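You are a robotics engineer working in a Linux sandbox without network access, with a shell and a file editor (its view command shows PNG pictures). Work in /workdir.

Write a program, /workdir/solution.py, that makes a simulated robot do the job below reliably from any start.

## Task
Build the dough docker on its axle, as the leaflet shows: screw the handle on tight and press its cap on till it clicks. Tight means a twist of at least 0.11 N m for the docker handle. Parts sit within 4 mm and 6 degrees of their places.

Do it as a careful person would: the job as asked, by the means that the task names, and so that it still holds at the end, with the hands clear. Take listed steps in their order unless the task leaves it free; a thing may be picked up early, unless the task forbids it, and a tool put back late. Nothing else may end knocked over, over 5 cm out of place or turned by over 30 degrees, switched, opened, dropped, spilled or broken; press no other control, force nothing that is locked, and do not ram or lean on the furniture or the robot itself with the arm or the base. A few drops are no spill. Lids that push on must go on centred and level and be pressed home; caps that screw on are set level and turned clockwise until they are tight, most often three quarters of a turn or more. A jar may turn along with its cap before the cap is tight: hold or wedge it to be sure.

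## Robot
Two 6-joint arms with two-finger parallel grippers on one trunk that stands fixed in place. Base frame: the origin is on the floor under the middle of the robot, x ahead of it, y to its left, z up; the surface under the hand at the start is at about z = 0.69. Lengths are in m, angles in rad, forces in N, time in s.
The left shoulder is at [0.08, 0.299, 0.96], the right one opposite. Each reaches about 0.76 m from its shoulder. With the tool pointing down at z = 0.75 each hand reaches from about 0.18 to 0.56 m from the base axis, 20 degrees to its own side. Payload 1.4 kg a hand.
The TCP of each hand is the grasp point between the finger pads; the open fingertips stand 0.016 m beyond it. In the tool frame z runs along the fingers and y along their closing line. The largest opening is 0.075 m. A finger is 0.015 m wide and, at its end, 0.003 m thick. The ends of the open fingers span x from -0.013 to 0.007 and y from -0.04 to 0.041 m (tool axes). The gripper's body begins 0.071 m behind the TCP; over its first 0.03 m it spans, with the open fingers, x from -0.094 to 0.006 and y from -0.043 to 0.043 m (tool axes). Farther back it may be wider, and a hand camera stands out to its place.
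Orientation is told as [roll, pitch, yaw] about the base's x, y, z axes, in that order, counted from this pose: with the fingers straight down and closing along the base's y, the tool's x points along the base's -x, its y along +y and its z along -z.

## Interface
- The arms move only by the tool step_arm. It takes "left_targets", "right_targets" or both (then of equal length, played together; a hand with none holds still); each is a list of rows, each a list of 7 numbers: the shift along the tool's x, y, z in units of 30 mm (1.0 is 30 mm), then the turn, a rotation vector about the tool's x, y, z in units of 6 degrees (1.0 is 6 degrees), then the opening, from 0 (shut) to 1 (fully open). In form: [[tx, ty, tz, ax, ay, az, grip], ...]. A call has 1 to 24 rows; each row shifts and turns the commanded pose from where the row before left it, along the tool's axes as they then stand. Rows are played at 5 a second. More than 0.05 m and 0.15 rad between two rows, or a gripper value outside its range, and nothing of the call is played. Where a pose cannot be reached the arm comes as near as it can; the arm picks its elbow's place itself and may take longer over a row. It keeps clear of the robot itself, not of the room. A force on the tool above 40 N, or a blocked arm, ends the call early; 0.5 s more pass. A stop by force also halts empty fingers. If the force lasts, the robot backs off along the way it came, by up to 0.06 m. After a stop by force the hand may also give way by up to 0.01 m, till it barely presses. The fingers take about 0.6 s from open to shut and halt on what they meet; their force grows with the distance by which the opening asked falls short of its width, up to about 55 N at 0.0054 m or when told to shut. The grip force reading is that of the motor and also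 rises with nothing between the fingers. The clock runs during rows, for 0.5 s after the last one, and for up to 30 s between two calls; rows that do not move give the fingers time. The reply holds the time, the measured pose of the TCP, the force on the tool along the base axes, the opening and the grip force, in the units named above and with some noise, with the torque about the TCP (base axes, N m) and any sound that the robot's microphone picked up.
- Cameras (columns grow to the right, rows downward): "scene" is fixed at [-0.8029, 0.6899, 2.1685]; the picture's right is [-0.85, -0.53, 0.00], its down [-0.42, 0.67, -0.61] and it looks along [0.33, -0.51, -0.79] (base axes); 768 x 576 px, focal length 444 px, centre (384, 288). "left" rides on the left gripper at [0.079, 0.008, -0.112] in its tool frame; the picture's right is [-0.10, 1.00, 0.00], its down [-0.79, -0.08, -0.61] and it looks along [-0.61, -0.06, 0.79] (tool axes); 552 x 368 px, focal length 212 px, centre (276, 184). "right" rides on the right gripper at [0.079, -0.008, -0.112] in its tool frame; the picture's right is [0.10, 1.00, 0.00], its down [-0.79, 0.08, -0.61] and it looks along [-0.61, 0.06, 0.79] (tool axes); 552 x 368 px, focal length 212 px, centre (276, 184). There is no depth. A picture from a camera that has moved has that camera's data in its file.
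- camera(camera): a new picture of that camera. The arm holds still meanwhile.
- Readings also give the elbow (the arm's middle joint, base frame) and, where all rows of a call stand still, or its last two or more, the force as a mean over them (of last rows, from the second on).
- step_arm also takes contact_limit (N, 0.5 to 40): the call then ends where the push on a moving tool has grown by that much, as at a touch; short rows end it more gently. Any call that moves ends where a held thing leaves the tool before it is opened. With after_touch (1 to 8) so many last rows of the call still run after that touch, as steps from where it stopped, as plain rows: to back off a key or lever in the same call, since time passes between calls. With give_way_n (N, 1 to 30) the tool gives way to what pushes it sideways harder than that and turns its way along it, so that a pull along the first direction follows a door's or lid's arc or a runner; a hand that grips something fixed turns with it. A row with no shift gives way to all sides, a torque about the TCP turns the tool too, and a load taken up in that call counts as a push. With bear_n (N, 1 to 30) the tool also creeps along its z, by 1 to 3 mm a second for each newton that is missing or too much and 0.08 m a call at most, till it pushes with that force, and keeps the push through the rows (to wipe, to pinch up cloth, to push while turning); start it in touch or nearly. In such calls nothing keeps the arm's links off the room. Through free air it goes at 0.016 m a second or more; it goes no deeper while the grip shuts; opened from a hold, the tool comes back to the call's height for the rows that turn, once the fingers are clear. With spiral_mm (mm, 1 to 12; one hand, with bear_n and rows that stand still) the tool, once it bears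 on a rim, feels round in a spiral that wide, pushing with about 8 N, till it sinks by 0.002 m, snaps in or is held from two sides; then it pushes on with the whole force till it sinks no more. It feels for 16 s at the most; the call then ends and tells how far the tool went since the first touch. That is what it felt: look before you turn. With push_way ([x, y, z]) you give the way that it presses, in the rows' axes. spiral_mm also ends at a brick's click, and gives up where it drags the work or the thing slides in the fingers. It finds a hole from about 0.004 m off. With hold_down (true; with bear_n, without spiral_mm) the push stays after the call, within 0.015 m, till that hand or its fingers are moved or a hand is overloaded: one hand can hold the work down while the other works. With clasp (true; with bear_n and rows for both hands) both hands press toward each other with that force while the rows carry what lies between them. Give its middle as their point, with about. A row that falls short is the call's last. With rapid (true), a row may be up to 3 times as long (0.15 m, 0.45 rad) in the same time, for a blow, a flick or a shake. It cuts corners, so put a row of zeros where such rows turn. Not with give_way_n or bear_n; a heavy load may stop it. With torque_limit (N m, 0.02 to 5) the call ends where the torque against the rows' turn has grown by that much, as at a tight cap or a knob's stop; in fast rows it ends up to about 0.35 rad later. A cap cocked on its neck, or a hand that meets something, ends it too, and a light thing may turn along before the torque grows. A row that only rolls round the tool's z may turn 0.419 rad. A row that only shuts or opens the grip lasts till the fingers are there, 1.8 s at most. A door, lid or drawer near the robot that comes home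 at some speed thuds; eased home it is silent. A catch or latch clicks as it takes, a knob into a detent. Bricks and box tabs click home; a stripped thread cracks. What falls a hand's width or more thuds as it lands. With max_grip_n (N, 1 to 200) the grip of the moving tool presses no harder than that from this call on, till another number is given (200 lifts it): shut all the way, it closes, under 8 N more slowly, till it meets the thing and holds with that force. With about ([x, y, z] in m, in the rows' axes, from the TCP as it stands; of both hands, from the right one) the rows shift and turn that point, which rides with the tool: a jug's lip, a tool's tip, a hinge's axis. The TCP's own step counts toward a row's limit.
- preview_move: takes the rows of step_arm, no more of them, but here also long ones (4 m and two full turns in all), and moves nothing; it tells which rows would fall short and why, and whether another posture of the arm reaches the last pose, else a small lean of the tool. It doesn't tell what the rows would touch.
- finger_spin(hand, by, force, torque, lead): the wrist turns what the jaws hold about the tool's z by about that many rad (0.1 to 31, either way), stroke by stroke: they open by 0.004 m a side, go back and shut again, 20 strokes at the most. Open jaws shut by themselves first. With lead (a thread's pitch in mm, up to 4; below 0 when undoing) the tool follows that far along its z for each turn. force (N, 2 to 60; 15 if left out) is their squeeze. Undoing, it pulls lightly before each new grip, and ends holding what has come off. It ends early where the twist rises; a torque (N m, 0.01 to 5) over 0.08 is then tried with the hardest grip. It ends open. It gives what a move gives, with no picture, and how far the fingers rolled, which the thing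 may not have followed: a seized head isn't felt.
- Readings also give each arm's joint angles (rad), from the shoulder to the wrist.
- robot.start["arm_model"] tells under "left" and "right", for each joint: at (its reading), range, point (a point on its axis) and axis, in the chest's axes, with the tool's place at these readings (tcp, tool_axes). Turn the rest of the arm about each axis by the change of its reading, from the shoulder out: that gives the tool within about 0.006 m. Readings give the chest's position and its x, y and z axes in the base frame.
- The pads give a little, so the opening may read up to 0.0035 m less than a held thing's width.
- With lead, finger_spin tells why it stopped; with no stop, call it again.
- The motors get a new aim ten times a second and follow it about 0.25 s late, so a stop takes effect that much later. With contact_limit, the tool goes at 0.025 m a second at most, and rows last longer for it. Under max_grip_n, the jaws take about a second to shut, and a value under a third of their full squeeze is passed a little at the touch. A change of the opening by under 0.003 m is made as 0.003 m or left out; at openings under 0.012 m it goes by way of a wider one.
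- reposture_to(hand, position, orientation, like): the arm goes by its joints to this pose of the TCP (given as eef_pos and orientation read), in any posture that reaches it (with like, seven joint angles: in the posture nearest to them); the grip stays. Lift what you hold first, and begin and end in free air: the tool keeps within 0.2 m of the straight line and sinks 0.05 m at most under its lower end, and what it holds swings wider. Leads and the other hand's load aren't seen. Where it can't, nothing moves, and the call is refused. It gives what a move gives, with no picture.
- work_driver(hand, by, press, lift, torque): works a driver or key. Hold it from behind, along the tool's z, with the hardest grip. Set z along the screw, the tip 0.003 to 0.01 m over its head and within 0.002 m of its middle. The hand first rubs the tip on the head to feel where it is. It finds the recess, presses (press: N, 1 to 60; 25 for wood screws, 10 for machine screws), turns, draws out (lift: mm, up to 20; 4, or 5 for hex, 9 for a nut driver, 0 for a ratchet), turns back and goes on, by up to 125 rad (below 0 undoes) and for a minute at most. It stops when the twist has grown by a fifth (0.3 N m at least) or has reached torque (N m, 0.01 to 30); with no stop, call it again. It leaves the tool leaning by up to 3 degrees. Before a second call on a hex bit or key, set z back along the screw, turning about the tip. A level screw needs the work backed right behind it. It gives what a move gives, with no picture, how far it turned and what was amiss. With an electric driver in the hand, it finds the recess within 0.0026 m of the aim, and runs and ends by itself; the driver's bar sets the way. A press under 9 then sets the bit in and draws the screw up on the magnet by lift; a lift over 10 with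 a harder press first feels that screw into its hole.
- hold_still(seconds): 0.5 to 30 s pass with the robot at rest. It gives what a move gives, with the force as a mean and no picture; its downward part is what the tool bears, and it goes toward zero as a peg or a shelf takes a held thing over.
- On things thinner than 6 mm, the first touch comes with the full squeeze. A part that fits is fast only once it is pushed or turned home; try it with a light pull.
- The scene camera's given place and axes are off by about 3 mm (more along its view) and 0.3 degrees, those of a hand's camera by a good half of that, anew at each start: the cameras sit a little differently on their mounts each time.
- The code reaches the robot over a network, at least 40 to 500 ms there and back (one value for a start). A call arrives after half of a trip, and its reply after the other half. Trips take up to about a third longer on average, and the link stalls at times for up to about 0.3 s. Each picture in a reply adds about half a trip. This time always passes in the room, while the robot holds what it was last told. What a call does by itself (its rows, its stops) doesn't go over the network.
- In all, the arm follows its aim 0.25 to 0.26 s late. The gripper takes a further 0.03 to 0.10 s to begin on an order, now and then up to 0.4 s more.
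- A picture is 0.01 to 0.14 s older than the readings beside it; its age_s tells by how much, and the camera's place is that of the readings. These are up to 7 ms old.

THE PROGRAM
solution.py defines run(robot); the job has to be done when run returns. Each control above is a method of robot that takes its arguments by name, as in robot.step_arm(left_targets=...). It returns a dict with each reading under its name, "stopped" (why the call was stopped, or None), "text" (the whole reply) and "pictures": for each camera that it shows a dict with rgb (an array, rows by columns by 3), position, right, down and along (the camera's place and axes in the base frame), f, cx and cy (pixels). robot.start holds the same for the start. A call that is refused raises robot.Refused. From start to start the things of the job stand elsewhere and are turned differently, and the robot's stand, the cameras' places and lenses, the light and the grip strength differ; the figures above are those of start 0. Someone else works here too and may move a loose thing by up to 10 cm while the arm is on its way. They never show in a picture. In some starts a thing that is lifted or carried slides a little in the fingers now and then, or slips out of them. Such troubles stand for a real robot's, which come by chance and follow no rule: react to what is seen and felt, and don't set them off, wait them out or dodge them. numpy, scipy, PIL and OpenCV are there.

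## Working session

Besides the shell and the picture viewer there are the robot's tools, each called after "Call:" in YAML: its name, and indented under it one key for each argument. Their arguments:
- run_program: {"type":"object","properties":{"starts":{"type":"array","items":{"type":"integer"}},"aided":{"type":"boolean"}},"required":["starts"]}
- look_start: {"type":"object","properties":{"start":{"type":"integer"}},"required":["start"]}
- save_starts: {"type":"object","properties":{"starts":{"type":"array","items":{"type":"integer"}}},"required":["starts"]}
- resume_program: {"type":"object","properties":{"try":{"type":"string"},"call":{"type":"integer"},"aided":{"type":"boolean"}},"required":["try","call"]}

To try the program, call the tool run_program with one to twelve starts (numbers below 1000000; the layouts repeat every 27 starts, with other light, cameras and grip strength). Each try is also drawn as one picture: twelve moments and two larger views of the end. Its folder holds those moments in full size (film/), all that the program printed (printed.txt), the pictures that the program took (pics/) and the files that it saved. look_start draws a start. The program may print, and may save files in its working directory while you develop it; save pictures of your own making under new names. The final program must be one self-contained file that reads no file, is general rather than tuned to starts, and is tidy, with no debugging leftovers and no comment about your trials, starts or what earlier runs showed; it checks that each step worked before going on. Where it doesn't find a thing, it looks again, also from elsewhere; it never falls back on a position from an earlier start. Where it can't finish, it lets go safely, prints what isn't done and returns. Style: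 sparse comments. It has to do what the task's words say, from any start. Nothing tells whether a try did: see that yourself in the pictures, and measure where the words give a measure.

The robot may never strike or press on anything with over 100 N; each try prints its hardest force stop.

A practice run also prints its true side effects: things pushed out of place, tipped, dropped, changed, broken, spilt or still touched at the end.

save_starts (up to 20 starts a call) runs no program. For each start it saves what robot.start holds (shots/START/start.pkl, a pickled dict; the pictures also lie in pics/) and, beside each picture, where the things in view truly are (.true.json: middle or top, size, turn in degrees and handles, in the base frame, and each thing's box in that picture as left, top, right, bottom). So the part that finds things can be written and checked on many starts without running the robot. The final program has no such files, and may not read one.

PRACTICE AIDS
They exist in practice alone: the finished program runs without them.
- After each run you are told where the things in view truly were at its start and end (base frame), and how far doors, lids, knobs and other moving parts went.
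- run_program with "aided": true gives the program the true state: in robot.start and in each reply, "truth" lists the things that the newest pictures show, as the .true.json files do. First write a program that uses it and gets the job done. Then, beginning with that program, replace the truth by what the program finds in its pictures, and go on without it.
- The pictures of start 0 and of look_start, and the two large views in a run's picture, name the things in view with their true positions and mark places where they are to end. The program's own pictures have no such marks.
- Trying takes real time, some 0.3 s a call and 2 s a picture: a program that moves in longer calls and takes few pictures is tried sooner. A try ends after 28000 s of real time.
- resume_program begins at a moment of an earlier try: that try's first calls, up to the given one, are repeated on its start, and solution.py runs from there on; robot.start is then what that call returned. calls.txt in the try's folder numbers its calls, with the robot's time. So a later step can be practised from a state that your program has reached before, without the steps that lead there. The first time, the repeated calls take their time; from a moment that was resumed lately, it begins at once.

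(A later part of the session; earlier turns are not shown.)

```bash
cd /workdir; cat dev/job.py
```

```text
STACK = ['flange'] + ['wheel', 'spacer'] * 6 + ['wheel', 'flange']
# Opening that the fingers read round each thing, and where it lies between them.
WIDTHS = {'wheel': 0.0328, 'flange': 0.0385, 'spacer': 0.0248, 'cap': 0.0245, 'handle': 0.0253}
PINCH, CLASP = np.array([0.0005, 0, 0.0135]), np.array([-0.004, 0, 0.0])
PERIODS = {'wheel': PIN_PITCH, 'handle': np.pi / 2, 'mounted': np.pi / 2}
SEATED, CROWN = TIP - 0.007, SHOULDER + 0.07
FINGERTIPS, TWIST = np.array([0.003, 0, 0.017]), 0.18
# How far off the axis a thing rests on its rim.
RIMS = {'flange': 0.011, 'handle': 0.0075, 'cap': 0.0045}
LIFT, LEANS = 0.055 * UP, (-0.65, 0.72)
ROOMY, SNUG, TIGHT, BARELY = 0.016, 0.011, 0.007, 0.003


def half(kind):
    return 0.035 if kind == 'handle' else SHAPES[kind][2] / 2


def radius_of(kind):
    return 0.018 if kind == 'handle' else reach_of(kind)


def opening(kind):
    return {'wheel': 0.0405, 'cap': 0.047, 'handle': 0.052}.get(kind) or WIDTHS[kind] + 0.013


def grip_point(kind):
    return CLASP if kind == 'handle' else PINCH


def snap(kind, yaw, spin):
    """The nearest yaw at which the fingers meet a wheel between its pins, or the handle on its flats."""
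    if kind not in PERIODS:
        return yaw
    return yaw + wrap(spin + (kind == 'wheel') * PIN_PITCH / 2 - yaw, PERIODS[kind])


def hook(mark, way):
    """Where the shut fingertips go, from a thing's middle, to slide it this way: behind the cap, or at a bore's back edge."""
    way, normal = way / norm(way), mark.up[:, 2]
    if mark.kind == 'cap':
        return -0.026 * way - 0.001 * UP
    return half(mark.kind) * normal - (0.002 if normal[2] > 0.99 else 0.004) * (way - normal * (way @ normal))


class Held:
    """A thing in the fingers: its middle and axes in the tool's frame, with its x along the hand's heading."""

    def __init__(self, kind, p, axes):
        self.kind, self.p, self.axes, self.first = kind, p, axes, None

    def balls(self):
        ends = (-0.02, 0.02) if self.kind == 'handle' else (0.0,)
        return np.array([[*(self.p + z * self.axes[:, 2]), radius_of(self.kind)] for z in ends])

    def hull(self):
        return self.p + circle(radius_of(self.kind) + 0.003, (-half(self.kind) - 0.002, half(self.kind) + 0.002)) @ self.axes.T

    def lean(self):
        return np.arctan2(-self.axes[0, 2], -self.axes[2, 2])

    def carry(self, p, yaw):
        """The tool pose that holds the thing level at p, as far as the hand can lean."""
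        R = rot([0, 0, yaw]) @ self.axes.T @ rot([0, self.lean() - np.clip(self.lean(), *LEANS), 0])
        return p - R @ self.p, R


class Eyes:
    """Finds the things and keeps the map of them up to date."""

    SURVEY = [(0.35, 0.27, 1.0, 0, 0.15), (0.1, 0.36, 0.99, 0.4, 0.4), (-0.3, 0.25, 0.98, -0.3, 0.05), (-0.45, 0.36, 0.99, 0.4, 0.4),
              (-0.85, 0.3, 1.0, -0.2, 0.2), (-0.8, 0.4, 1.0, 0.5, 0.45), (-0.4, 0.33, 0.99, -0.6, 0.35)]

    def __init__(self, arms, room):
        self.arms, self.room, self.map = arms, room, Map(arms)
        self.tip, self.top, self.last = None, COLLAR, None

    def axis(self, z):
        return np.r_[self.tip.p[:2], z]

    def solid(self, picture, mark, spin=None):
        if picture.shows(mark.p) and norm(mark.p - picture.p) < 0.5:
            find = Outline(picture, mark.kind, mark.p, reach=0.008, spin=spin)
            self.note('   solid', mark.kind, find.misfit, find.uv - picture.pixels(mark.p))  #D
            if find.misfit < (0.5 if mark.kind in PERIODS else 0.42):
                return [find]
        return []

    def look(self, arm, target=None, most=6):
        """Take a picture, fit the map to it and return what it shows of each mark."""
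        picture = arm.shoot()
        finds, block = [], self.room.block
        if arm.held:
            self.inspect(arm, picture)
            picture.hide(picture.tcp + arm.held.hull() @ picture.tool.T)
        if self.tip:
            finds += self.solid(picture, self.tip, None if self.tip is target else self.tip.spin)
            if self.tip.kind == 'mounted':
                picture.hide(self.axis(0) + circle(0.02, (SHOULDER, CROWN + 0.012)))
            if self.top > COLLAR:
                picture.hide(self.axis(0) + circle(PIN_RADIUS + 0.003, (COLLAR - 0.002, self.top + 0.002)))
            finds += self.solid(picture, block, block.spin)
            picture.hide(self.axis(0) + circle(0.008, (BLOCK, TIP + 0.002)))
            picture.hide(block.p + square(0.039, 0.001, (0.001, -0.043)) @ rot([0, 0, block.spin]).T)
        for mark in self.map.of('handle'):
            finds += self.solid(picture, mark, None if mark is target else mark.spin)
        parts, aimed = find_parts(picture, most, target.p if target else None), None
        if target and target.kind in SHAPES:
            find = Find(picture, target.kind, target.p, target.up, reach=0.009)
            rivals = [f for f in parts if norm(f.p - find.p) < 0.02]
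            self.note('   target', find.misfit, find.misfit < 5 and (find.plausible(0.88), find.uv - picture.pixels(target.p)))  #D
            if find.plausible(0.88 if rivals else 1.0):
                parts, aimed = [find] + [f for f in parts if f not in rivals], find
        finds += [f for f in parts if self.tip or f.misfit < 0.64]
        pairs, shown = self.map.match(picture, finds), {}
        for i, find in enumerate(finds):
            if i not in pairs and find is aimed and find.misfit < 0.7:
                shown[target], target.spin = find, find.spin
                self.note('   unmatched target')  #D
            elif i not in pairs and find.kind in SHAPES and find.misfit < 0.64 and not self.stray(find):
                pairs[i] = self.map.add(find.kind, find.p)
                self.note('   new', find.kind, find.p, find.misfit)  #D
        for i, mark in pairs.items():
            shown[mark] = finds[i]
            self.map.record(picture, mark, finds[i])
        self.map.keep(picture)
        self.note('look', arm.side, len(finds), len(pairs), picture.error.std() if pairs else '')  #D
        return shown

    def stray(self, find):
        """Whether a find is more likely a dark patch beyond the board."""
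        return bool(self.tip) and self.room.inland(find.p) < (0.015 if find.kind == 'cap' else -0.005)

    def inspect(self, arm, picture):
        """Measure how the thing lies in the fingers now."""
        held, p, R = arm.held, picture.tcp, picture.tool
        if held.kind == 'cap' and norm(p + R @ held.p - self.axis(CROWN)) < 0.025:
            return
        if held.kind == 'handle':
            start, axes = held.first or (held.p, held.axes)
            find = Outline(picture, 'handle', p + R @ start, R @ axes, reach=0.02, spin=0.0, hinge=R[:, 1])
        else:
            find = Find(picture, held.kind, p + R @ held.p, R @ held.axes, spin=PIN_PITCH / 2)
        self.note('   held', find.misfit, ((find.p - p) @ R - held.p) @ held.axes * 1e3, turn_of(held.axes.T @ R.T @ find.up)[1], find.spin, 'w', arm.width, self.truth(find.p))  #D
        if find.misfit > 0.93:
            return
        held.p, held.axes = (find.p - p) @ R, R.T @ find.up
        if held.kind == 'wheel':
            held.axes = held.axes @ rot([0, 0, wrap(find.spin - PIN_PITCH / 2, PIN_PITCH)])
        held.first = held.first or (held.p, held.axes)
        if held.kind in STACK and find.misfit < 0.85:
            # A held part lies midway between the fingers, which tells where they are before the camera.
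            held.p[1] /= 2
            arm.middle += held.p[1]
            self.note('   middle', arm.side, arm.middle * 1e3)  #D
            picture.place()

    def stacked(self, arm, kind):
        """Whether this part now lies on top of the stack."""
        picture, top = arm.shoot(), self.top + 2 * half(kind)
        if 'spacer' in (kind, self.last):
            rings = [ring[ring @ (picture.p - self.axis(top)) > 0] for ring in (circle(0.009, [0], 24), circle(0.0125, [0], 24) - 0.003 * UP)]
            blue = max(np.mean(picture.warmth_at(self.axis(top if kind == 'spacer' else self.top) + ring) < BLUE) for ring in rings[:1 + (kind == 'spacer')])
            self.note('stacked', kind, blue, self.truth(self.axis(top - half(kind))))  #D
            return (blue > 0.4) == (kind == 'spacer')
        picture.hide(self.axis(0) + circle(0.0055, (top, TIP)))
        find = Find(picture, kind, self.axis(top - half(kind)), reach=0.003)
        self.note('stacked', kind, find.misfit, (find.p - self.tip.p)[:2] * 1e3, self.truth(self.axis(top - half(kind))))  #D
        return find.misfit < 0.88 and norm((find.p - self.tip.p)[:2]) < 0.005

    def mounted(self, arm, bottom):
        """Whether the handle stands on the axle; from now on it marks the axis."""
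        old = self.tip
        self.tip = self.map.add('mounted', self.axis(bottom + 0.035), (0.003, 0.003, 0.001))
        old.here = False
        if self.tip in self.look(arm, self.tip):
            self.room.posts['axle'] = (self.tip.p, 0.018, CROWN + 0.005)
            return True
        self.tip.here, self.tip, old.here = False, old, True
        return False

    def survey(self):
        first = len(self.map.pictures)
        skew = np.random.default_rng(first).uniform(-0.25, 0.25) if first else 0.0
        for arm in self.arms:
            self.room.travel(arm, np.r_[arm.q[0], Room.TUCKED, 1.57, 0])
            self.room.park(arm)
        for arm, side in zip(self.arms, (1, -1)):
            for way, out, z, turn, lean in self.SURVEY:
                q = arm.solve(np.r_[(arm.base + out * heading(side * way + skew))[:2], z], tool(side * (way + turn), lean))
                if q is not None:
                    self.room.travel(arm, q)
                    self.look(arm, most=40)
            self.room.park(arm)
        self.map.adjust(2)
        pictures = self.map.pictures[first:]
        block = self.locate(pictures, 'block', *scan(pictures, 'rod', BLOCK, circle(0.03, [0], 6)))
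        self.tip = block and self.locate(pictures, 'tip', np.r_[block.p[:2], TIP], 1.0)
        if not self.tip:
            raise Trouble('the axle was not found')
        self.room.block = block
        self.room.posts['axle'] = (self.tip.p, 0.012, TIP)
        for mark in filter(self.stray, self.map.marks):
            mark.here = False
        self.find_handle(pictures)

    def locate(self, pictures, kind, p, score):
        """A new mark for a solid, if the pictures agree on it."""
        finds = [(picture, Outline(picture, kind, p, reach=0.008, spin=0.0 if kind == 'tip' else None))
                 for picture in pictures if score > 0.05 and picture.shows(p) and norm(p - picture.p) < 0.55]
        self.note('locate', kind, p, score, [(round(float(f.misfit), 2), *map(float, (f.p - p)[:2].round(3))) for _, f in finds])  #D
        finds = [(picture, f) for picture, f in finds if f.misfit < (0.5 if kind == 'handle' else 0.42)]
        if len(finds) < 2:
            return None
        mark = self.map.add(kind, p)
        for picture, find in finds:
            self.map.record(picture, mark, find)
        mark.spin = np.angle(sum(np.exp(4j * f.spin) for _, f in finds)) / 4
        self.map.adjust(3)
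        return mark

    def find_handle(self, pictures):
        taken = [(m.p, 0.06 if m.kind == 'block' else 0.022) for m in self.map.marks if m.here]
        mark = self.locate(pictures, 'handle', *scan(pictures, 'handle', BOARD + 0.035, np.outer([-0.025, 0, 0.02], UP), taken))
        if mark:
            self.room.posts['handle'] = (mark.p, 0.018, BOARD + 0.07)

    def find_tipped(self, picture):
        """Mark a wheel that hangs over the board's rim, if the picture shows one."""
        block, best = self.room.block, (0.64, None)
        for k in range(4):
            out, along = heading(block.spin + k * np.pi / 2), heading(block.spin + (k + 1) * np.pi / 2)
            (depth, length), up = np.roll(BOARD_HALF, k), rot(0.43 * along)
            for p in np.r_[block.p[:2], BOARD + 0.001] + (depth + 0.01) * out + np.outer(np.arange(-length, length, 0.024), along):
                distance = norm(picture.p - p)
                if picture.shows(p) and distance < 0.36 and (picture.p - p) @ up[:, 2] > 0.1 * distance and self.room.fixed(p[None]) > 0.025:
                    find = Find(picture, 'wheel', p, up, reach=0.013)
                    if find.plausible(0.82) and abs(find.p[2] - p[2]) < 0.008 and all(
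                            norm(m.p - find.p) > 0.03 for m in self.map.marks if m.here):
                        best = min(best, (find.misfit - 0.3 * np.log(find.colour.sum() / find.ground.sum()), find), key=lambda b: b[0])
        if best[1]:
            self.note('   tipped', best[0], best[1].p, self.truth(best[1].p))  #D
            p = np.r_[best[1].p[:2], np.clip(best[1].p[2] + 0.001, BOARD - 0.005, BOARD + 0.003)]
            self.map.add('wheel', p, (0.006, 0.006, 0.002)).up = best[1].up

    def view(self, arm, p, turn=0.0):
        """Look at a place from near by, if this arm can."""
        for distance, lean, aside in itertools.product((0.25, 0.35), (0.15, 0.3, 0.45, 0.6), (turn, turn + 0.5, turn - 0.5)):
            yaw = bearing(arm, p) + aside
            R = tool(yaw, lean)
            q = arm.solve(p - distance * tool(yaw, lean + 0.3)[:, 2] - R @ arm.eye, R)
            if arm.ease(q) > ROOMY and self.room.clearance(arm, q, but=['arm']) > 0.025:
                self.room.park(self.arms[arm is self.arms[0]])
                self.room.travel(arm, q)
                self.look(arm, most=40)
                return True
        return False

    def search(self, kind, count, near, thorough=False):
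        """Look round, beginning near this place, until the map holds so many of a kind; False if it never does."""
        block = self.room.block
        places = [np.r_[block.p[:2], BOARD] + rot([0, 0, block.spin]) @ [x, y, 0] for x in (-0.1, 0.13) for y in (-0.35, -0.14, 0.14, 0.35)]
        places = [np.r_[near[:2], BOARD]] + sorted(places, key=lambda p: norm(p - near))
        for p, turn in [*itertools.product(places, (0.4, -0.4)), *itertools.product(places, (1.1, -1.1) * thorough)]:
            if len(self.map.of(kind)) >= count:
                break
            self.note('search', kind, p)  #D
            if not any(self.view(arm, p, turn) for arm in sorted(self.arms, key=lambda a: norm(p - a.base))):
                continue
            if kind == 'handle':
                self.find_handle(self.map.pictures[-3:])
            if kind == 'wheel' and len(self.map.of(kind)) < count:
                self.find_tipped(self.map.pictures[-1])
        return len(self.map.of(kind)) >= count

    def forget(self, mark):
        mark.here = False
        self.room.posts.pop(mark.kind, None)


class Job:
    """The steps of the leaflet. The left hand builds; either hand brings things within its reach."""

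    def __init__(self, robot):
        self.left, self.right = self.arms = [Arm(robot, 'left'), Arm(robot, 'right')]
        self.room = Room(self.arms)
< truncated lines 288-572 >
...l(arm, arm.solve(*held.carry(mark.p + LIFT, yaw)))
        self.eyes.look(arm)
        arm.glide(*held.carry(mark.p + 0.01 * UP, yaw), step=0.006)
        arm.sink(held.p, mark.p[2] - 0.01)
        self.trace(arm, 'set')  #D
        self.staged = self.map.add(held.kind, np.r_[arm.place_of(held.p)[:2], mark.p[2]], mark.spread)
        self.staged.spin = mark.spin
        arm.release(opening(held.kind))
        self.rise(arm)
        if held.kind == 'handle':
            self.room.posts['handle'] = (self.staged.p, 0.018, BOARD + 0.07)
        self.sight(arm, self.staged)

    def recount(self):
        """Look for what has gone missing."""
        while self.lost:
            kind, place = self.lost.pop()
            self.eyes.search(kind, self.due[kind], place)

    def choose(self, marks):
        """The best of these things to take, with its plan; None where one had to be slid to a better place first."""
        marks = sorted(marks, key=lambda m: (m.failures, m is not self.staged, m.hits < 3, norm(m.p - self.eyes.tip.p)))
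        best = (-1.0,)
        for mark in marks:
            gap, *plan = self.plan(mark)
            best = max(best, (gap, mark, *plan), key=lambda b: b[0])
            if gap > ROOMY:
                break
        for mark in marks:
            if best[0] < SNUG and mark.kind in SHAPES:
                gap, *plan = self.slide_plan(mark)
                self.note('slide plan', mark.p, gap, plan and (plan[0].side, plan[1][:, 2], plan[2]))  #D
                if gap > max(best[0], BARELY):
                    self.slide(mark, *plan)
                    return None
        if best[0] < BARELY:
            raise Trouble(f'a {marks[0].kind} cannot be reached')
        return best[1:]

    def clear_block(self):
        """While the axle is bare, move away what could not be taken well beside a full one."""
        tip, posts = self.eyes.tip, self.room.posts
        for _ in range(5):
            self.recount()
            posts['stack'] = (tip.p, PIN_RADIUS, CROWN)
            known = [m for kind, count in self.due.items() for m in sorted(self.map.of(kind), key=lambda m: -m.hits)[:count]]
            cramped = [m for m in known if norm((m.p - tip.p)[:2]) < 0.1 and self.plan(m)[0] < SNUG]
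            del posts['stack']
            if not cramped:
                break
            plan = self.choose(cramped)
            if plan:
                self.pick(*plan)
                self.put(plan[1])

    def fetch(self, kind):
        """Get a thing of this kind into the left hand; returns the yaw for the work on the axle."""
        for _ in range(5):
            self.recount()
            if not self.eyes.search(kind, 1, self.eyes.tip.p, thorough=True):
                raise Trouble(f'no {kind} was found')
            plan = self.choose(self.map.of(kind))
            if not plan:
                continue
            _, arm, _, lean = plan
            self.pick(*plan)
            yaw = self.over_axle(arm.held) if arm is self.left else None
            if yaw is not None:
                return yaw
            if arm is self.left and arm.held.lean() < lean == self.lean_for(kind):
                self.shortfall += 0.03
            self.put(arm)
        raise Trouble(f'the {kind} could not be brought to the axle')

    def hover(self, yaw, top, aside):
        """Hold the thing over the axle, so far ahead and to the left of it, with its underside just over this height."""
        arm, eyes, held = self.left, self.eyes, self.left.held
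        low, shift = top + half(held.kind) + 0.006, rot([0, 0, yaw]) @ np.r_[aside, 0]
        if norm(arm.place_of(held.p) - eyes.axis(low)) > 0.04:
            self.room.travel(arm, arm.solve(*held.carry(eyes.axis(low + 0.025), yaw)))
        else:
            self.rise(arm, 0.008 * UP)
            arm.move(*held.carry(eyes.axis(low + 0.025), yaw))
        eyes.look(arm)
        arm.move(*held.carry(eyes.axis(low) + shift, yaw), step=0.005)
        eyes.look(arm)
        aim = eyes.axis(top + half(held.kind)) + shift
        arm.centre(held.p, aim, 0.006)
        self.note('hover', aside, eyes.tip.p, self.truth(eyes.axis(0.81)))  #D
        return aim

    def gauge(self, yaw, top):
        """Rest the held thing's rim on top of the axle; returns the height that the model gives for its underside there."""
        arm, held = self.left, self.left.held
        if arm.sink(held.p, self.hover(yaw, top, (0, RIMS[held.kind]))[2] - 0.009):
            raise Trouble('the top of the axle was not felt')
        self.trace(arm, 'gauge')  #D
        touch = Touch(arm, held.p - half(held.kind) * held.axes[:, 2], top)
        self.note('gauged', touch.excess()[0] * 1e3)  #D
        if held.kind == 'flange':
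            self.map.feel(touch)
        return top + touch.excess()[0]

    def mate(self, yaw, top, depth):
        """Slip the held thing over the top of the axle, at least this deep."""
        arm = self.left
        for aside in ((0, 0), (0.0025, 0), (-0.0025, 0), (0, 0.002), (0, -0.002), (0.005, 0), (-0.005, 0)):
            aim = self.hover(yaw, top, aside) - depth * UP
            free = arm.sink(arm.held.p, aim[2])
            self.trace(arm, 'mate')  #D
            if free:
                return aim
        raise Trouble(f'the {arm.held.kind} does not go on')

    def grasp(self, kind):
        """How the left hand means to hold a thing."""
        return Held(kind, grip_point(kind), tool(0, self.lean_for(kind)).T)

    def facing(self, grip):
        yaw = self.over_axle(grip)
        if yaw is None:
            raise Trouble('the hand cannot work on the axle')
        return yaw

    def watch(self, kind, z, turn=0.0):
        """Have the empty left hand stand just before the axle at this height."""
        arm, grip = self.left, self.grasp(kind)
        off = arm.place_of(grip.p) - self.eyes.axis(z)
        if turn or abs(norm(off[:2]) - 0.05) > 0.015 or abs(off[2]) > 0.02:
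            yaw = self.facing(grip) + turn
            self.room.park(self.right)
            self.room.travel(arm, arm.solve(*grip.carry(self.eyes.axis(z) - 0.05 * heading(yaw), yaw)))

    def thread(self, yaw):
        """Put the held part over the tip and take it down as far as the hand can follow."""
        arm, held, eyes = self.left, self.left.held, self.eyes
        if eyes.top == COLLAR:
            self.gauge(yaw, TIP)
        aim = np.r_[self.mate(yaw, TIP, 0.01)[:2], max(eyes.top + half(held.kind) + 0.006, TIP - 0.062)]
        R = arm.pose()[1]
        arm.glide(aim - R @ held.p, R, step=0.004, pressing=True)
        self.note('lower', aim[2], (arm.place_of(held.p) - aim) * 1e3, arm.force)  #D

    def threaded(self, kind, sure):
        eyes = self.eyes
        self.watch(kind, max(eyes.top + 0.025, TIP - 0.047))
        seen, known = eyes.stacked(self.left, kind), len(self.map.of(kind))
        if not (sure and seen) and (eyes.search(kind, max(known + 1, self.due[kind]), eyes.tip.p) or not (sure or seen)):
            return False
        eyes.top, eyes.last = eyes.top + 2 * half(kind), kind
        self.room.posts['stack'] = (eyes.tip.p, PIN_RADIUS, eyes.top)
        return True

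    def swing(self, grip, z, yaw, **options):
        """Take the hand round the axle to this yaw; False where the twist stops it."""
        arm = self.left
        path, start = [arm.q], arm.yaw()
        for turn in np.linspace(0, wrap(yaw - start), int(abs(wrap(yaw - start)) / 0.09) + 2)[1:]:
            path.append(arm.solve(*grip.carry(self.eyes.axis(z), start + turn), path[-1]))
            if path[-1] is None:
                raise Trouble('the hand cannot go round the axle')
        return arm.follow(path[1:], rest=2, **options)

    def seat_handle(self, yaw):
        arm = self.left
        aim = self.mate(yaw, self.gauge(yaw, TIP), 0.004)
        arm.sink(arm.held.p, aim[2] - 0.008)
        self.trace(arm, 'seat')  #D
        self.swing(arm.held, arm.place_of(arm.held.p)[2] - 0.001, yaw - np.pi / 2, pressing=True, torque_limit=TWIST)
        self.note('first stroke', arm.place_of(arm.held.p), arm.yaw(), arm.force, arm.torque)  #D

    def seated(self, kind, _, bottom=SEATED):
        for turn in (0.0, -0.8, -1.4):
            with suppress(Trouble):
                self.watch(kind, bottom + 0.05, turn)
            if self.eyes.mounted(self.left, bottom):
                self.note('seated', self.eyes.tip.p, self.eyes.tip.spin, self.truth(self.eyes.tip.p))  #D
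                return True
        return False

    def tighten(self):
        arm, eyes, grip = self.left, self.eyes, self.grasp('handle')
        first, z, stops = self.facing(grip), SEATED + 0.034, 0
        yaw = snap('handle', first - np.pi / 4 + 0.15, eyes.tip.spin)
        p, R = grip.carry(eyes.axis(z), yaw)
        arm.grip = opening('handle') / OPENING
        self.room.travel(arm, arm.solve(p - 0.05 * heading(yaw) + 0.015 * UP, R))
        arm.move(p, R)
        for _ in range(40):
            arm.centre(CLASP, eyes.axis(z), within=0.003)
            arm.jaws(0, max_grip_n=35)
            if abs(arm.width - WIDTHS['handle']) > 0.003:
                raise Trouble('the handle was not gripped well')
            start = arm.yaw()
            free = self.swing(grip, z, min(first - np.pi / 2, start - 0.3), pressing=True, torque_limit=TWIST)
            self.turned += start - arm.yaw()
            deep = self.turned > 6 * np.pi
            stops = stops * deep if free else stops + 1
            self.note('stroke', start, arm.yaw(), stops, (arm.place_of(CLASP) - eyes.axis(z)) * 1e3, arm.width, arm.force, arm.torque)  #D
            arm.release(opening('handle'))
            if stops >= (2 if deep else 4):
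                return
            self.swing(grip, z, snap('handle', first - np.pi / 4 + 0.15, arm.yaw()))
        raise Trouble('the handle does not get tight')

    def seat_cap(self, yaw):
        arm = self.left
        self.clicks = arm.clicks
        try:
            self.mate(yaw, self.gauge(yaw, CROWN), 0.003)
            arm.push(15)
        except Trouble:
            if arm.clicks == self.clicks:
                raise
        self.note('pushed', arm.clicks - self.clicks, arm.place_of(PINCH), arm.force)  #D

    def capped(self, kind, _):
        """Whether the cap has clicked, if need be under a harder push of the fingertips."""
        arm, eyes = self.left, self.eyes
        tips = Held(kind, FINGERTIPS, self.grasp(kind).axes)
        self.room.posts['axle'] = (eyes.tip.p, 0.018, CROWN + 0.006)
        arm.shoot(); self.note('cap', self.truth(self.eyes.axis(CROWN)))  #D
        for force in (15, 19, 23):
            if arm.clicks > self.clicks:
                break
            p, R = tips.carry(eyes.axis(CROWN + 0.012), self.facing(tips))
            arm.grip = 0.0
            self.room.travel(arm, arm.solve(p + 0.02 * UP, R))
            eyes.look(arm)
            arm.move(p, R, step=0.005)
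            arm.centre(FINGERTIPS, eyes.axis(CROWN + 0.004), 0.006)
            arm.push(force)
            self.note('pressed', arm.clicks - self.clicks, arm.place_of(FINGERTIPS), arm.force)  #D
            arm.move(p + 0.02 * UP, R)
        return arm.clicks > self.clicks

    def recover(self):
        """Get both hands empty and into free air."""
        for arm in self.arms:
            p, R = arm.pose()
            close = self.eyes.tip and norm((p - self.eyes.tip.p)[:2]) < 0.035
            if arm.held:
                clear = self.room.posts['axle'][2] + half(arm.held.kind) + 0.025 if close else BOARD + half(arm.held.kind) + 0.04
                if p[2] < clear:
                    self.rise(arm, (clear + 0.013 - p[2]) * UP)
                self.put(arm)
            elif close:
                if arm.grip < 0.01:
                    arm.release(0.052)
                arm.move(p - 0.05 * heading(arm.yaw()) + 0.015 * UP, R)
            elif p[2] < BOARD + 0.06:
                arm.release(arm.width + 0.008 if arm.grip < 0.01 and arm.width > 0.01 else max(arm.width, 0.015))
                self.rise(arm)

    def attempt(self, step, *what):
        """Free the hands and do a step, again where it goes wrong."""
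        for _ in range(8):
            try:
                self.recover()
                return step(*what)
            except Trouble as trouble:
                self.note('TROUBLE', trouble)  #D
                last = trouble
                if isinstance(trouble, Dropped):
                    self.lost.append((trouble.kind, trouble.place))
        raise last

    def bring(self, kind, place):
        """Fetch a thing, place it on the axle and let go; False where it slips out there before that."""
        yaw = self.fetch(kind)
        try:
            place(yaw)
        except Dropped as trouble:
            if norm((trouble.place - self.eyes.tip.p)[:2]) > 0.04:
                raise
            self.note('DROPPED', trouble, self.left.place_of(PINCH))  #D
            return False
        self.left.release(opening(kind))
        return True

    def fit(self, kind, place, check):
        for _ in range(4):
            if self.attempt(check, kind, self.attempt(self.bring, kind, place)):
                self.due[kind] -= 1
                self.todo.pop(0)
                return
            self.note('TROUBLE check failed', kind)  #D
            self.lost.append((kind, self.eyes.tip.p))
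        raise Trouble(f'the {kind} does not stay on the axle')

    def build(self):
        self.attempt(self.eyes.survey)
        for m in self.map.marks: self.note('mark', m.kind, m.hits, m.p, m.spin, self.truth(m.p))  #D
        self.lost += [(kind, self.eyes.tip.p) for kind in self.due]
        with suppress(Trouble):
            self.attempt(self.clear_block)
        self.note('CLEARED')  #D
        for kind in STACK:
            self.fit(kind, self.thread, self.threaded)
        self.fit('handle', self.seat_handle, self.seated)
        self.attempt(self.tighten)
        if not self.attempt(self.seated, 'handle', True, SHOULDER):
            raise Trouble('the handle is not seen on the axle')
        self.todo.pop(0)
        self.fit('cap', self.seat_cap, self.capped)

    def retire(self):
        """Set down what is held and take both hands away."""
        for arm in self.arms:
            try:
                self.attempt(self.room.park, arm)
            except Trouble:
                if arm.held:
                    arm.sink(arm.held.p, BOARD - 0.01)
                    arm.release(OPENING)
                self.attempt(self.room.park, arm)


def run(robot):
    robot = Rec(robot)  #D
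    job = Job(robot)
    for stage in (job.build, job.retire):
        try:
            stage()
        except Trouble as trouble:
            print(f'Stopped: {trouble}.')
        except Exception:  #D
            import traceback; robot.note(traceback.format_exc()); print('CRASH')  #D
    print('Not done: ' + ', '.join(job.todo) + '.' if job.todo else 'The docker is built.')
    robot.note('END', job.todo); robot.save(); print(' ' * 2500)  #D
```

```bash
cd /workdir; sed -n 283,580p dev/job.py
```

```text
    """The steps of the leaflet. The left hand builds; either hand brings things within its reach."""

    def __init__(self, robot):
        self.left, self.right = self.arms = [Arm(robot, 'left'), Arm(robot, 'right')]
        self.room = Room(self.arms)
        self.eyes = Eyes(self.arms, self.room)
        self.map, self.staged, self.lost = self.eyes.map, None, []
        self.misses, self.shortfall, self.turned, self.clicks = [], 0.07, 0.0, 0
        self.todo = [f'thread a {kind}' for kind in STACK] + ['set the handle on', 'tighten it', 'press the cap on']
        self.due = Counter(['handle', 'cap'] + STACK)
        self.note = self.eyes.note = robot.note  #D
        self.eyes.truth = self.truth = robot.truth_near  #D

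    def trace(self, arm, what):  #D
        self.note(what, ' '.join(arm.trace)); arm.trace = []  #D
  #D
    def leeway(self, arm, mark, R, tips=None):
        """How much room the open hand has round a thing, or the shut hand with its tips so far from it, and straight up."""
        kind, shut = mark.kind, tips is not None
        p, width = (mark.p + tips - R @ FINGERTIPS, 0.001) if shut else (mark.p - R @ grip_point(kind), opening(kind))
        low = arm.solve(p, R)
        high = None if low is None else arm.solve(p + LIFT, R, low)
        if high is None:
            return -1.0
        but = ['arm', 'handle'] if kind == 'handle' else ['arm']
        (gap, heights), (upper, _) = [self.room.gaps(arm, q, width, but) for q in (low, high)]
        balls = hand_balls(width)
        gap, centres = np.minimum(gap, upper), p + balls[:, :3] @ R.T
        for other in self.map.marks:
            if other.here and other is not mark and other.kind in SHAPES:
                beside = norm(centres[:, :2] - other.p[:2]) - reach_of(other.kind)
                gap[:len(balls)] = np.minimum(gap[:len(balls)], outside(beside, centres[:, 2] - BOARD - 0.012) - balls[:, 3] + 0.004)
        gap[:6] += 0.008
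        top = mark.p + half(kind) * UP
        sight = self.room.fixed(top + np.outer(np.linspace(0.3, 1, 14) ** 2, p + R @ arm.eye + 0.02 * shut * UP - top), ['handle'])
        gap = min(gap.min(), heights[6:len(balls)].min() + 0.008, sight.min() + 0.007, arm.ease(low), arm.ease(high),
                  max(0.027 - 0.012 * abs(arm.drift(low)), 0.012), 0.022)
        misses = sum(a is arm and norm(at - mark.p) < 0.02 and norm(turn_of(axes.T @ R)) < 0.3 for a, at, axes in self.misses)
        return gap * 0.7 ** misses if gap > 0 else gap

    def stance(self, arm, mark, lean):
        """The most room for taking a thing at this lean, and the yaw that gives it."""
        best, ahead = (-1.0, None), bearing(arm, mark.p)
        if norm((mark.p - arm.base)[:2]) < 0.55 + 0.15 * lean:
            for yaw in dict.fromkeys(round(snap(mark.kind, ahead + 0.16 * k, mark.spin), 4) for k in sorted(range(-12, 13), key=abs)):
                best = max(best, (self.leeway(arm, mark, tool(yaw, lean)), yaw), key=lambda b: b[0])
                if best[0] > 0.02:
                    break
        return best

    def plan(self, mark):
        """The room there is for taking a thing, and with which arm, yaw and lean."""
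        left, right, lean = self.left, self.right, self.lean_for(mark.kind)
        options = [(left, lean), (left, lean + 0.1), (right, 0.35), (left, 0.3), (right, 0.5), (left, 0.6), (right, 0.2),
                   (right, 0.6), (left, 0.7), (left, 0.15), (right, 0.7), (left, 0.0), (right, 0.05)]
        options += [(arm, back) for back in (-0.25, -0.45, -0.6) for arm in self.arms]
        best = (-1.0,)
        for arm, lean in options * bool(mark.up[2, 2] > 0.99):
            gap, yaw = self.stance(arm, mark, lean)
            best = max(best, (gap, arm, yaw, lean), key=lambda b: b[0])
            if gap > ROOMY:
                break
        self.note('plan', mark.kind, mark.p, best[0], best[1:] and (best[1].side, *map(float, best[2:])))  #D
        return best

    def over_axle(self, held):
        """A yaw at which the left hand can do its work on the axle with this grip, or None."""
        arm, eyes = self.left, self.eyes
        if not 0.2 < held.lean() < 0.72:
            return None
        ahead = bearing(arm, eyes.tip.p)
        if held.kind == 'handle':
            yaws, turns, heights = ahead + np.pi / 4 + np.array([0, -0.15, 0.15, -0.3]), (0.15, -0.8, -1.75), (TIP + 0.06, TIP + 0.02)
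        else:
            yaws = [snap('wheel', ahead - 0.25, self.room.block.spin) + k * PIN_PITCH for k in (0, 1, -1)]
            turns, heights = (0,), (TIP + 0.1, TIP + 0.05) if held.kind == 'cap' else (TIP + 0.035, TIP - 0.065)
        for yaw in yaws:
            postures = (arm.solve(*held.carry(eyes.axis(z), yaw + turn)) for z in heights for turn in turns)
            if all(arm.ease(q) > 0.012 and self.room.gaps(arm, q, 0.06, ['arm', 'axle', 'stack'])[0].min() > 0.012 for q in postures):
                return yaw
        return None

    def lean_for(self, kind):
        for lean in (0.38, 0.45, 0.52, 0.59):
            if self.over_axle(Held(kind, grip_point(kind), tool(0, lean - self.shortfall).T)) is not None:
                return lean
        return 0.65

    def sight(self, arm, mark, touch=None):
        """Where the thing lies as seen from the hand; a touch counts unless a finger may have met the thing instead."""
        find = self.eyes.look(arm, mark).get(mark)
        if not find:
            self.eyes.forget(mark)
            self.lost.append((mark.kind, mark.p))
            raise Trouble(f'the {mark.kind} is not where it was')
        excess = 0.0
        if touch and abs(self.offset(arm, mark.p)[1]) < 0.005:
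            self.note('touch', touch.excess()[0] * 1e3)  #D
            excess = self.map.feel(touch)
        return self.map.pictures[-1].hit(find.uv, mark.p[2] + excess)

    def offset(self, arm, p):
        """How far the fingers are ahead of a place, to its left and above it."""
        return (arm.place_of(PINCH) - p) @ rot([0, 0, arm.yaw()])

    def land(self, arm, p, floor, above, within, entry=0.0):
        """Set the fingertips down on what stands this high at a place, evenly either side of it so far above that."""
        tip, R, drift = arm.fingertip(), arm.pose()[1], arm.drift(arm.q)
        aim = np.r_[(p - entry * drift * R[:, 1])[:2], floor + (arm.place_of(PINCH) - arm.place_of(tip))[2]]
        low = 0.004 / max(abs(drift), 0.01)
        if low < above:
            arm.glide(aim + above * UP - R @ PINCH, R, step=0.004)
            arm.glide(aim + low * UP - R @ PINCH, R, step=0.003)
        arm.centre(PINCH, aim, min(above, low), within)
        free = arm.sink(tip, floor - 0.007)
        self.trace(arm, 'land')  #D
        self.note('landed', self.offset(arm, p) * 1e3, 'tip %.1f' % (1e3 * (arm.place_of(tip)[2] - floor)), arm.force, self.truth(p))  #D
        return None if free else Touch(arm, tip, floor)

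    def straddle(self, arm, mark, yaw, lean):
        """Bring the open fingers down round a thing: a touch tells the height, a look the place."""
        kind, wheel, p = mark.kind, mark.kind == 'wheel', self.sight(arm, mark)
        R = tool(snap(kind, yaw, mark.spin), lean)
        arm.glide(p - R @ grip_point(kind) + 0.022 * UP, R, step=0.006)
        if kind == 'handle':
            p = self.sight(arm, mark)
            arm.glide(p - R @ CLASP, R, step=0.005)
            p = self.sight(arm, mark)
            arm.centre(CLASP, p)
            return p
        touch = self.land(arm, p, BOARD + 0.009 * wheel, 0.008 if wheel else 0.012, 0.002)
        if wheel:
            arm.centre(PINCH, arm.place_of(PINCH), 0.0045, 1)
            arm.jaws(opening(kind))
        floor = BOARD + 0.0042 * wheel
        for slack in (0.002, 0.0035, 0.005):
            p = self.sight(arm, mark, touch)
            (ahead, aside, _), high = self.offset(arm, p), arm.place_of(arm.fingertip())[2] - floor
            self.note('seen', self.offset(arm, p) * 1e3, high * 1e3)  #D
            if abs(ahead) < slack and abs(aside) < 0.003 and high < (0.0007 if wheel else 0.0016):
                break
            if wheel:
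                touch = None
                self.land(arm, p + 0.0007 * heading(arm.yaw()), floor, 0.008, 0.001, 0.003)
            else:
                touch = self.land(arm, p, floor, 0.005 if abs(aside) < 0.004 else 0.012, 0.001)
        if arm.place_of(arm.fingertip())[2] > BOARD + 0.007:
            raise Trouble(f'the fingers do not get down beside the {kind}')
        return p

    def approach(self, mark, arm, R, p, width):
        """Bring the hand over p for a try at a thing; planning shuns that pose from now on, unless the try works."""
        self.misses.append((arm, mark.p.copy(), R))
        mark.failures += 1
        self.room.park(self.arms[arm is self.left])
        arm.grip = width / OPENING
        self.room.travel(arm, arm.solve(p + LIFT, R))

    def pick(self, mark, arm, yaw, lean):
        kind, R = mark.kind, tool(yaw, lean)
        self.approach(mark, arm, R, mark.p - R @ grip_point(kind), 0.018 if kind == 'wheel' else opening(kind))
        p = self.straddle(arm, mark, yaw, lean)
        arm.jaws(0, max_grip_n=35)
        self.note('shut', arm.width, (arm.place_of(grip_point(kind)) - p) * 1e3, arm.force)  #D
        if abs(arm.width - WIDTHS[kind]) > 0.002:
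            raise Trouble(f'the {kind} was not gripped well')
        self.eyes.forget(mark)
        self.misses.pop()
        at, R = arm.pose()
        arm.held = Held(kind, (p - at) @ R * [1, 0, 1], R.T @ rot([0, 0, arm.yaw()]))
        self.rise(arm)
        self.eyes.look(arm)

    def rise(self, arm, lift=LIFT):
        """Take the hand straight up, or else up and back toward its shoulder."""
        p, R = arm.pose()
        goals = [p + lift - back * heading(bearing(arm, p)) for back in (0, 0.004, 0.01, 0.02)]
        arm.move(next((goal for goal in goals if arm.line(goal, R)), goals[0]), R)

    def spare(self, kind, places):
        """How far a thing's edge would be from the block, the other things and the board's rim at these places."""
        x, y, _ = self.room.local(places).T
        gaps = [outside(np.abs(x) - 0.038, np.abs(y) - 0.038), self.room.inland(places)]
        gaps += [norm((places - m.p)[:, :2]) - radius_of(m.kind) for m in self.map.marks if m.here and m.kind in WIDTHS]
        return np.min(gaps, 0) - radius_of(kind)

    def havens(self, mark):
        """Near places to which a thing can slide straight and where a hand can take it well."""
        kind, lean, found = mark.kind, self.lean_for(mark.kind), 0
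        for distance in (0.04, 0.06, 0.09, 0.12):
            for angle in np.arange(12) * np.pi / 6:
                way = np.r_[mark.p[:2], BOARD + half(kind)] + np.outer(np.linspace(0, distance, 12), heading(angle))
                spare, spot = self.spare(kind, way), Mark(kind, way[-1], (0.01, 0.01, 2e-4))
                spot.spin = mark.spin
                if spare[-1] > 0.015 and spare.min() > min(spare[0], 0.005) - 0.001 and any(
                        self.stance(arm, spot, lean)[0] > 0.02 for arm, lean in ((self.left, lean), (self.right, 0.35))):
                    found += 1
                    yield spot
            if found > 3:
                break

    def slide_plan(self, mark):
        """The room there is for sliding a thing to a better place, and with which arm and tool axes, and where to."""
        poses, mark.here = [], False
        leans, rolls = (-0.65, -0.35, 0, 0.2, 0.45, 0.7), (0, 0.3, -0.3, 0.6, -0.6)
        for arm, turn, lean, roll in itertools.product(self.arms, np.arange(-8, 9) * 0.3, leans, rolls):
            R = tool(bearing(arm, mark.p) + turn, lean, roll)
            gap = self.leeway(arm, mark, R, half(mark.kind) * UP) if norm((mark.p - arm.base)[:2]) < 0.7 else -1.0
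            poses.append((gap, 0.001 * abs(turn) + 0.004 * abs(roll) + 0.004 * abs(lean - 0.4), arm, R))
        plans = [(-1.0, -1.0)]
        for spot in self.havens(mark):
            way = spot.p - mark.p
            for _, cost, arm, R in sorted(poses, key=lambda pose: pose[1] - pose[0])[:25]:
                gap = min(self.leeway(arm, mark, R, hook(mark, way) + share * way) for share in (0, 0.5, 1))
                plans.append((gap - cost - 0.05 * norm(way) + 0.003 * R[:, 0] @ way / norm(way), gap, arm, R, way))
        mark.here = True
        return max(plans, key=lambda plan: plan[0])[1:]

    def dip(self, arm, mark, p, tips):
        """Set the shut fingertips into a part's bore, or else on its top right behind that."""
        for _ in range(3):
            arm.centre(FINGERTIPS, p + tips, 0.008, 0.0015)
            arm.sink(FINGERTIPS, p[2] - 0.006)
            self.trace(arm, 'hook')  #D
            self.note('hooked', (arm.place_of(FINGERTIPS) - p - tips) * 1e3, arm.force, self.truth(p))  #D
            find = (arm.place_of(FINGERTIPS) - p - tips) @ mark.up[:, 2] > -0.0025 and self.eyes.look(arm, mark).get(mark)
            if not find:
                break
            at, picture = arm.place_of(FINGERTIPS) - tips, self.map.pictures[-1]
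            ray = picture.rays(find.uv)
            p = picture.p + ray * ((at - picture.p) @ mark.up[:, 2]) / (ray @ mark.up[:, 2])
            self.note('hooked seen', (at - p) * 1e3)  #D
            if norm(at - p) < 0.0028:
                break

    def slide(self, mark, arm, R, way):
        """Draw a thing along with the shut fingertips in its bore, or push the cap before them."""
        tips = hook(mark, way)
        self.approach(mark, arm, R, mark.p + tips - R @ FINGERTIPS, 0.0)
        arm.glide(self.sight(arm, mark) + tips - R @ FINGERTIPS + 0.022 * UP, R, step=0.006)
        p = self.sight(arm, mark)
        if mark.kind == 'cap':
            arm.glide(p + tips - R @ FINGERTIPS, R, step=0.004)
            self.note('hooked', (arm.place_of(FINGERTIPS) - p - tips) * 1e3, arm.force, self.truth(p))  #D
            arm.shoot()  #D
            arm.glide(p + tips * [0.7, 0.7, 1] + way - R @ FINGERTIPS, R, step=0.004)
        else:
            self.dip(arm, mark, p, tips)
            at, R = arm.pose()
            arm.glide(at + way, R, step=0.004, pressing=True, bear_n=2, push_way=[float(x) for x in -R[2]])
            arm.restart()
        self.eyes.forget(mark)
        self.lost.append((mark.kind, p + way))
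        self.note('drawn', (arm.place_of(FINGERTIPS) - p - way - tips) * 1e3, arm.force)  #D
        arm.shoot()  #D
        self.rise(arm)
        self.eyes.look(arm)
        self.note('slid', self.truth(p + way))  #D

    def free_spot(self, arm):
        """A mark on the board where this hand can set its load down and the left can take it well; and the yaw for that."""
        held, block = arm.held, self.room.block
        grid = np.mgrid[-0.15:0.151:0.02, -0.38:0.381:0.02, 0:1].reshape(3, -1).T @ rot([0, 0, block.spin]).T
        spots = grid + np.r_[block.p[:2], BOARD + half(held.kind)]
        for mark in self.map.marks:
            if mark.here and mark is not self.eyes.tip:
                spots = spots[norm((spots - mark.p)[:, :2]) > radius_of(held.kind) + (0.08 if mark is block else radius_of(mark.kind) + 0.022)]
        reaches = ((arm, 0.42 + 0.25 * min(held.lean(), 0), 1.1), (self.left, 0.42, 1.0))
        cost = 0.3 * norm(spots - arm.pose()[0]) + sum(w * np.abs(norm((spots - a.base)[:, :2]) - r) for a, r, w in reaches)
        if self.staged:
            cost -= norm(spots - self.staged.p) < 0.012
        best, lean = (TIGHT, None), self.lean_for(held.kind)
        for p in spots[np.argsort(cost)][:120]:
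            mark = Mark(held.kind, p, (0.004, 0.004, 2e-4))
            mark.spin = snap(held.kind, 0, 0) + bearing(self.left, p)
            gap, yaw = self.stance(arm, mark, np.clip(held.lean(), *LEANS))
            if gap > best[0]:
                best = max(best, (min(gap, self.stance(self.left, mark, lean)[0]), (mark, yaw)), key=lambda b: b[0])
            if best[0] > 0.02:
                break
        if not best[1]:
            raise Trouble('no free place to set a thing down')
        self.note('put', best[1][0].p, best[1][1], best[0])  #D
        return best[1]

    def put(self, arm):
        held = arm.held
        mark, yaw = self.free_spot(arm)
        self.room.park(self.arms[arm is self.left])
        self.room.travel(arm, arm.solve(*held.carry(mark.p + LIFT, yaw)))
        self.eyes.look(arm)
        arm.glide(*held.carry(mark.p + 0.01 * UP, yaw), step=0.006)
        arm.sink(held.p, mark.p[2] - 0.01)
        self.trace(arm, 'set')  #D
        self.staged = self.map.add(held.kind, np.r_[arm.place_of(held.p)[:2], mark.p[2]], mark.spread)
        self.staged.spin = mark.spin
        arm.release(opening(held.kind))
        self.rise(arm)
```

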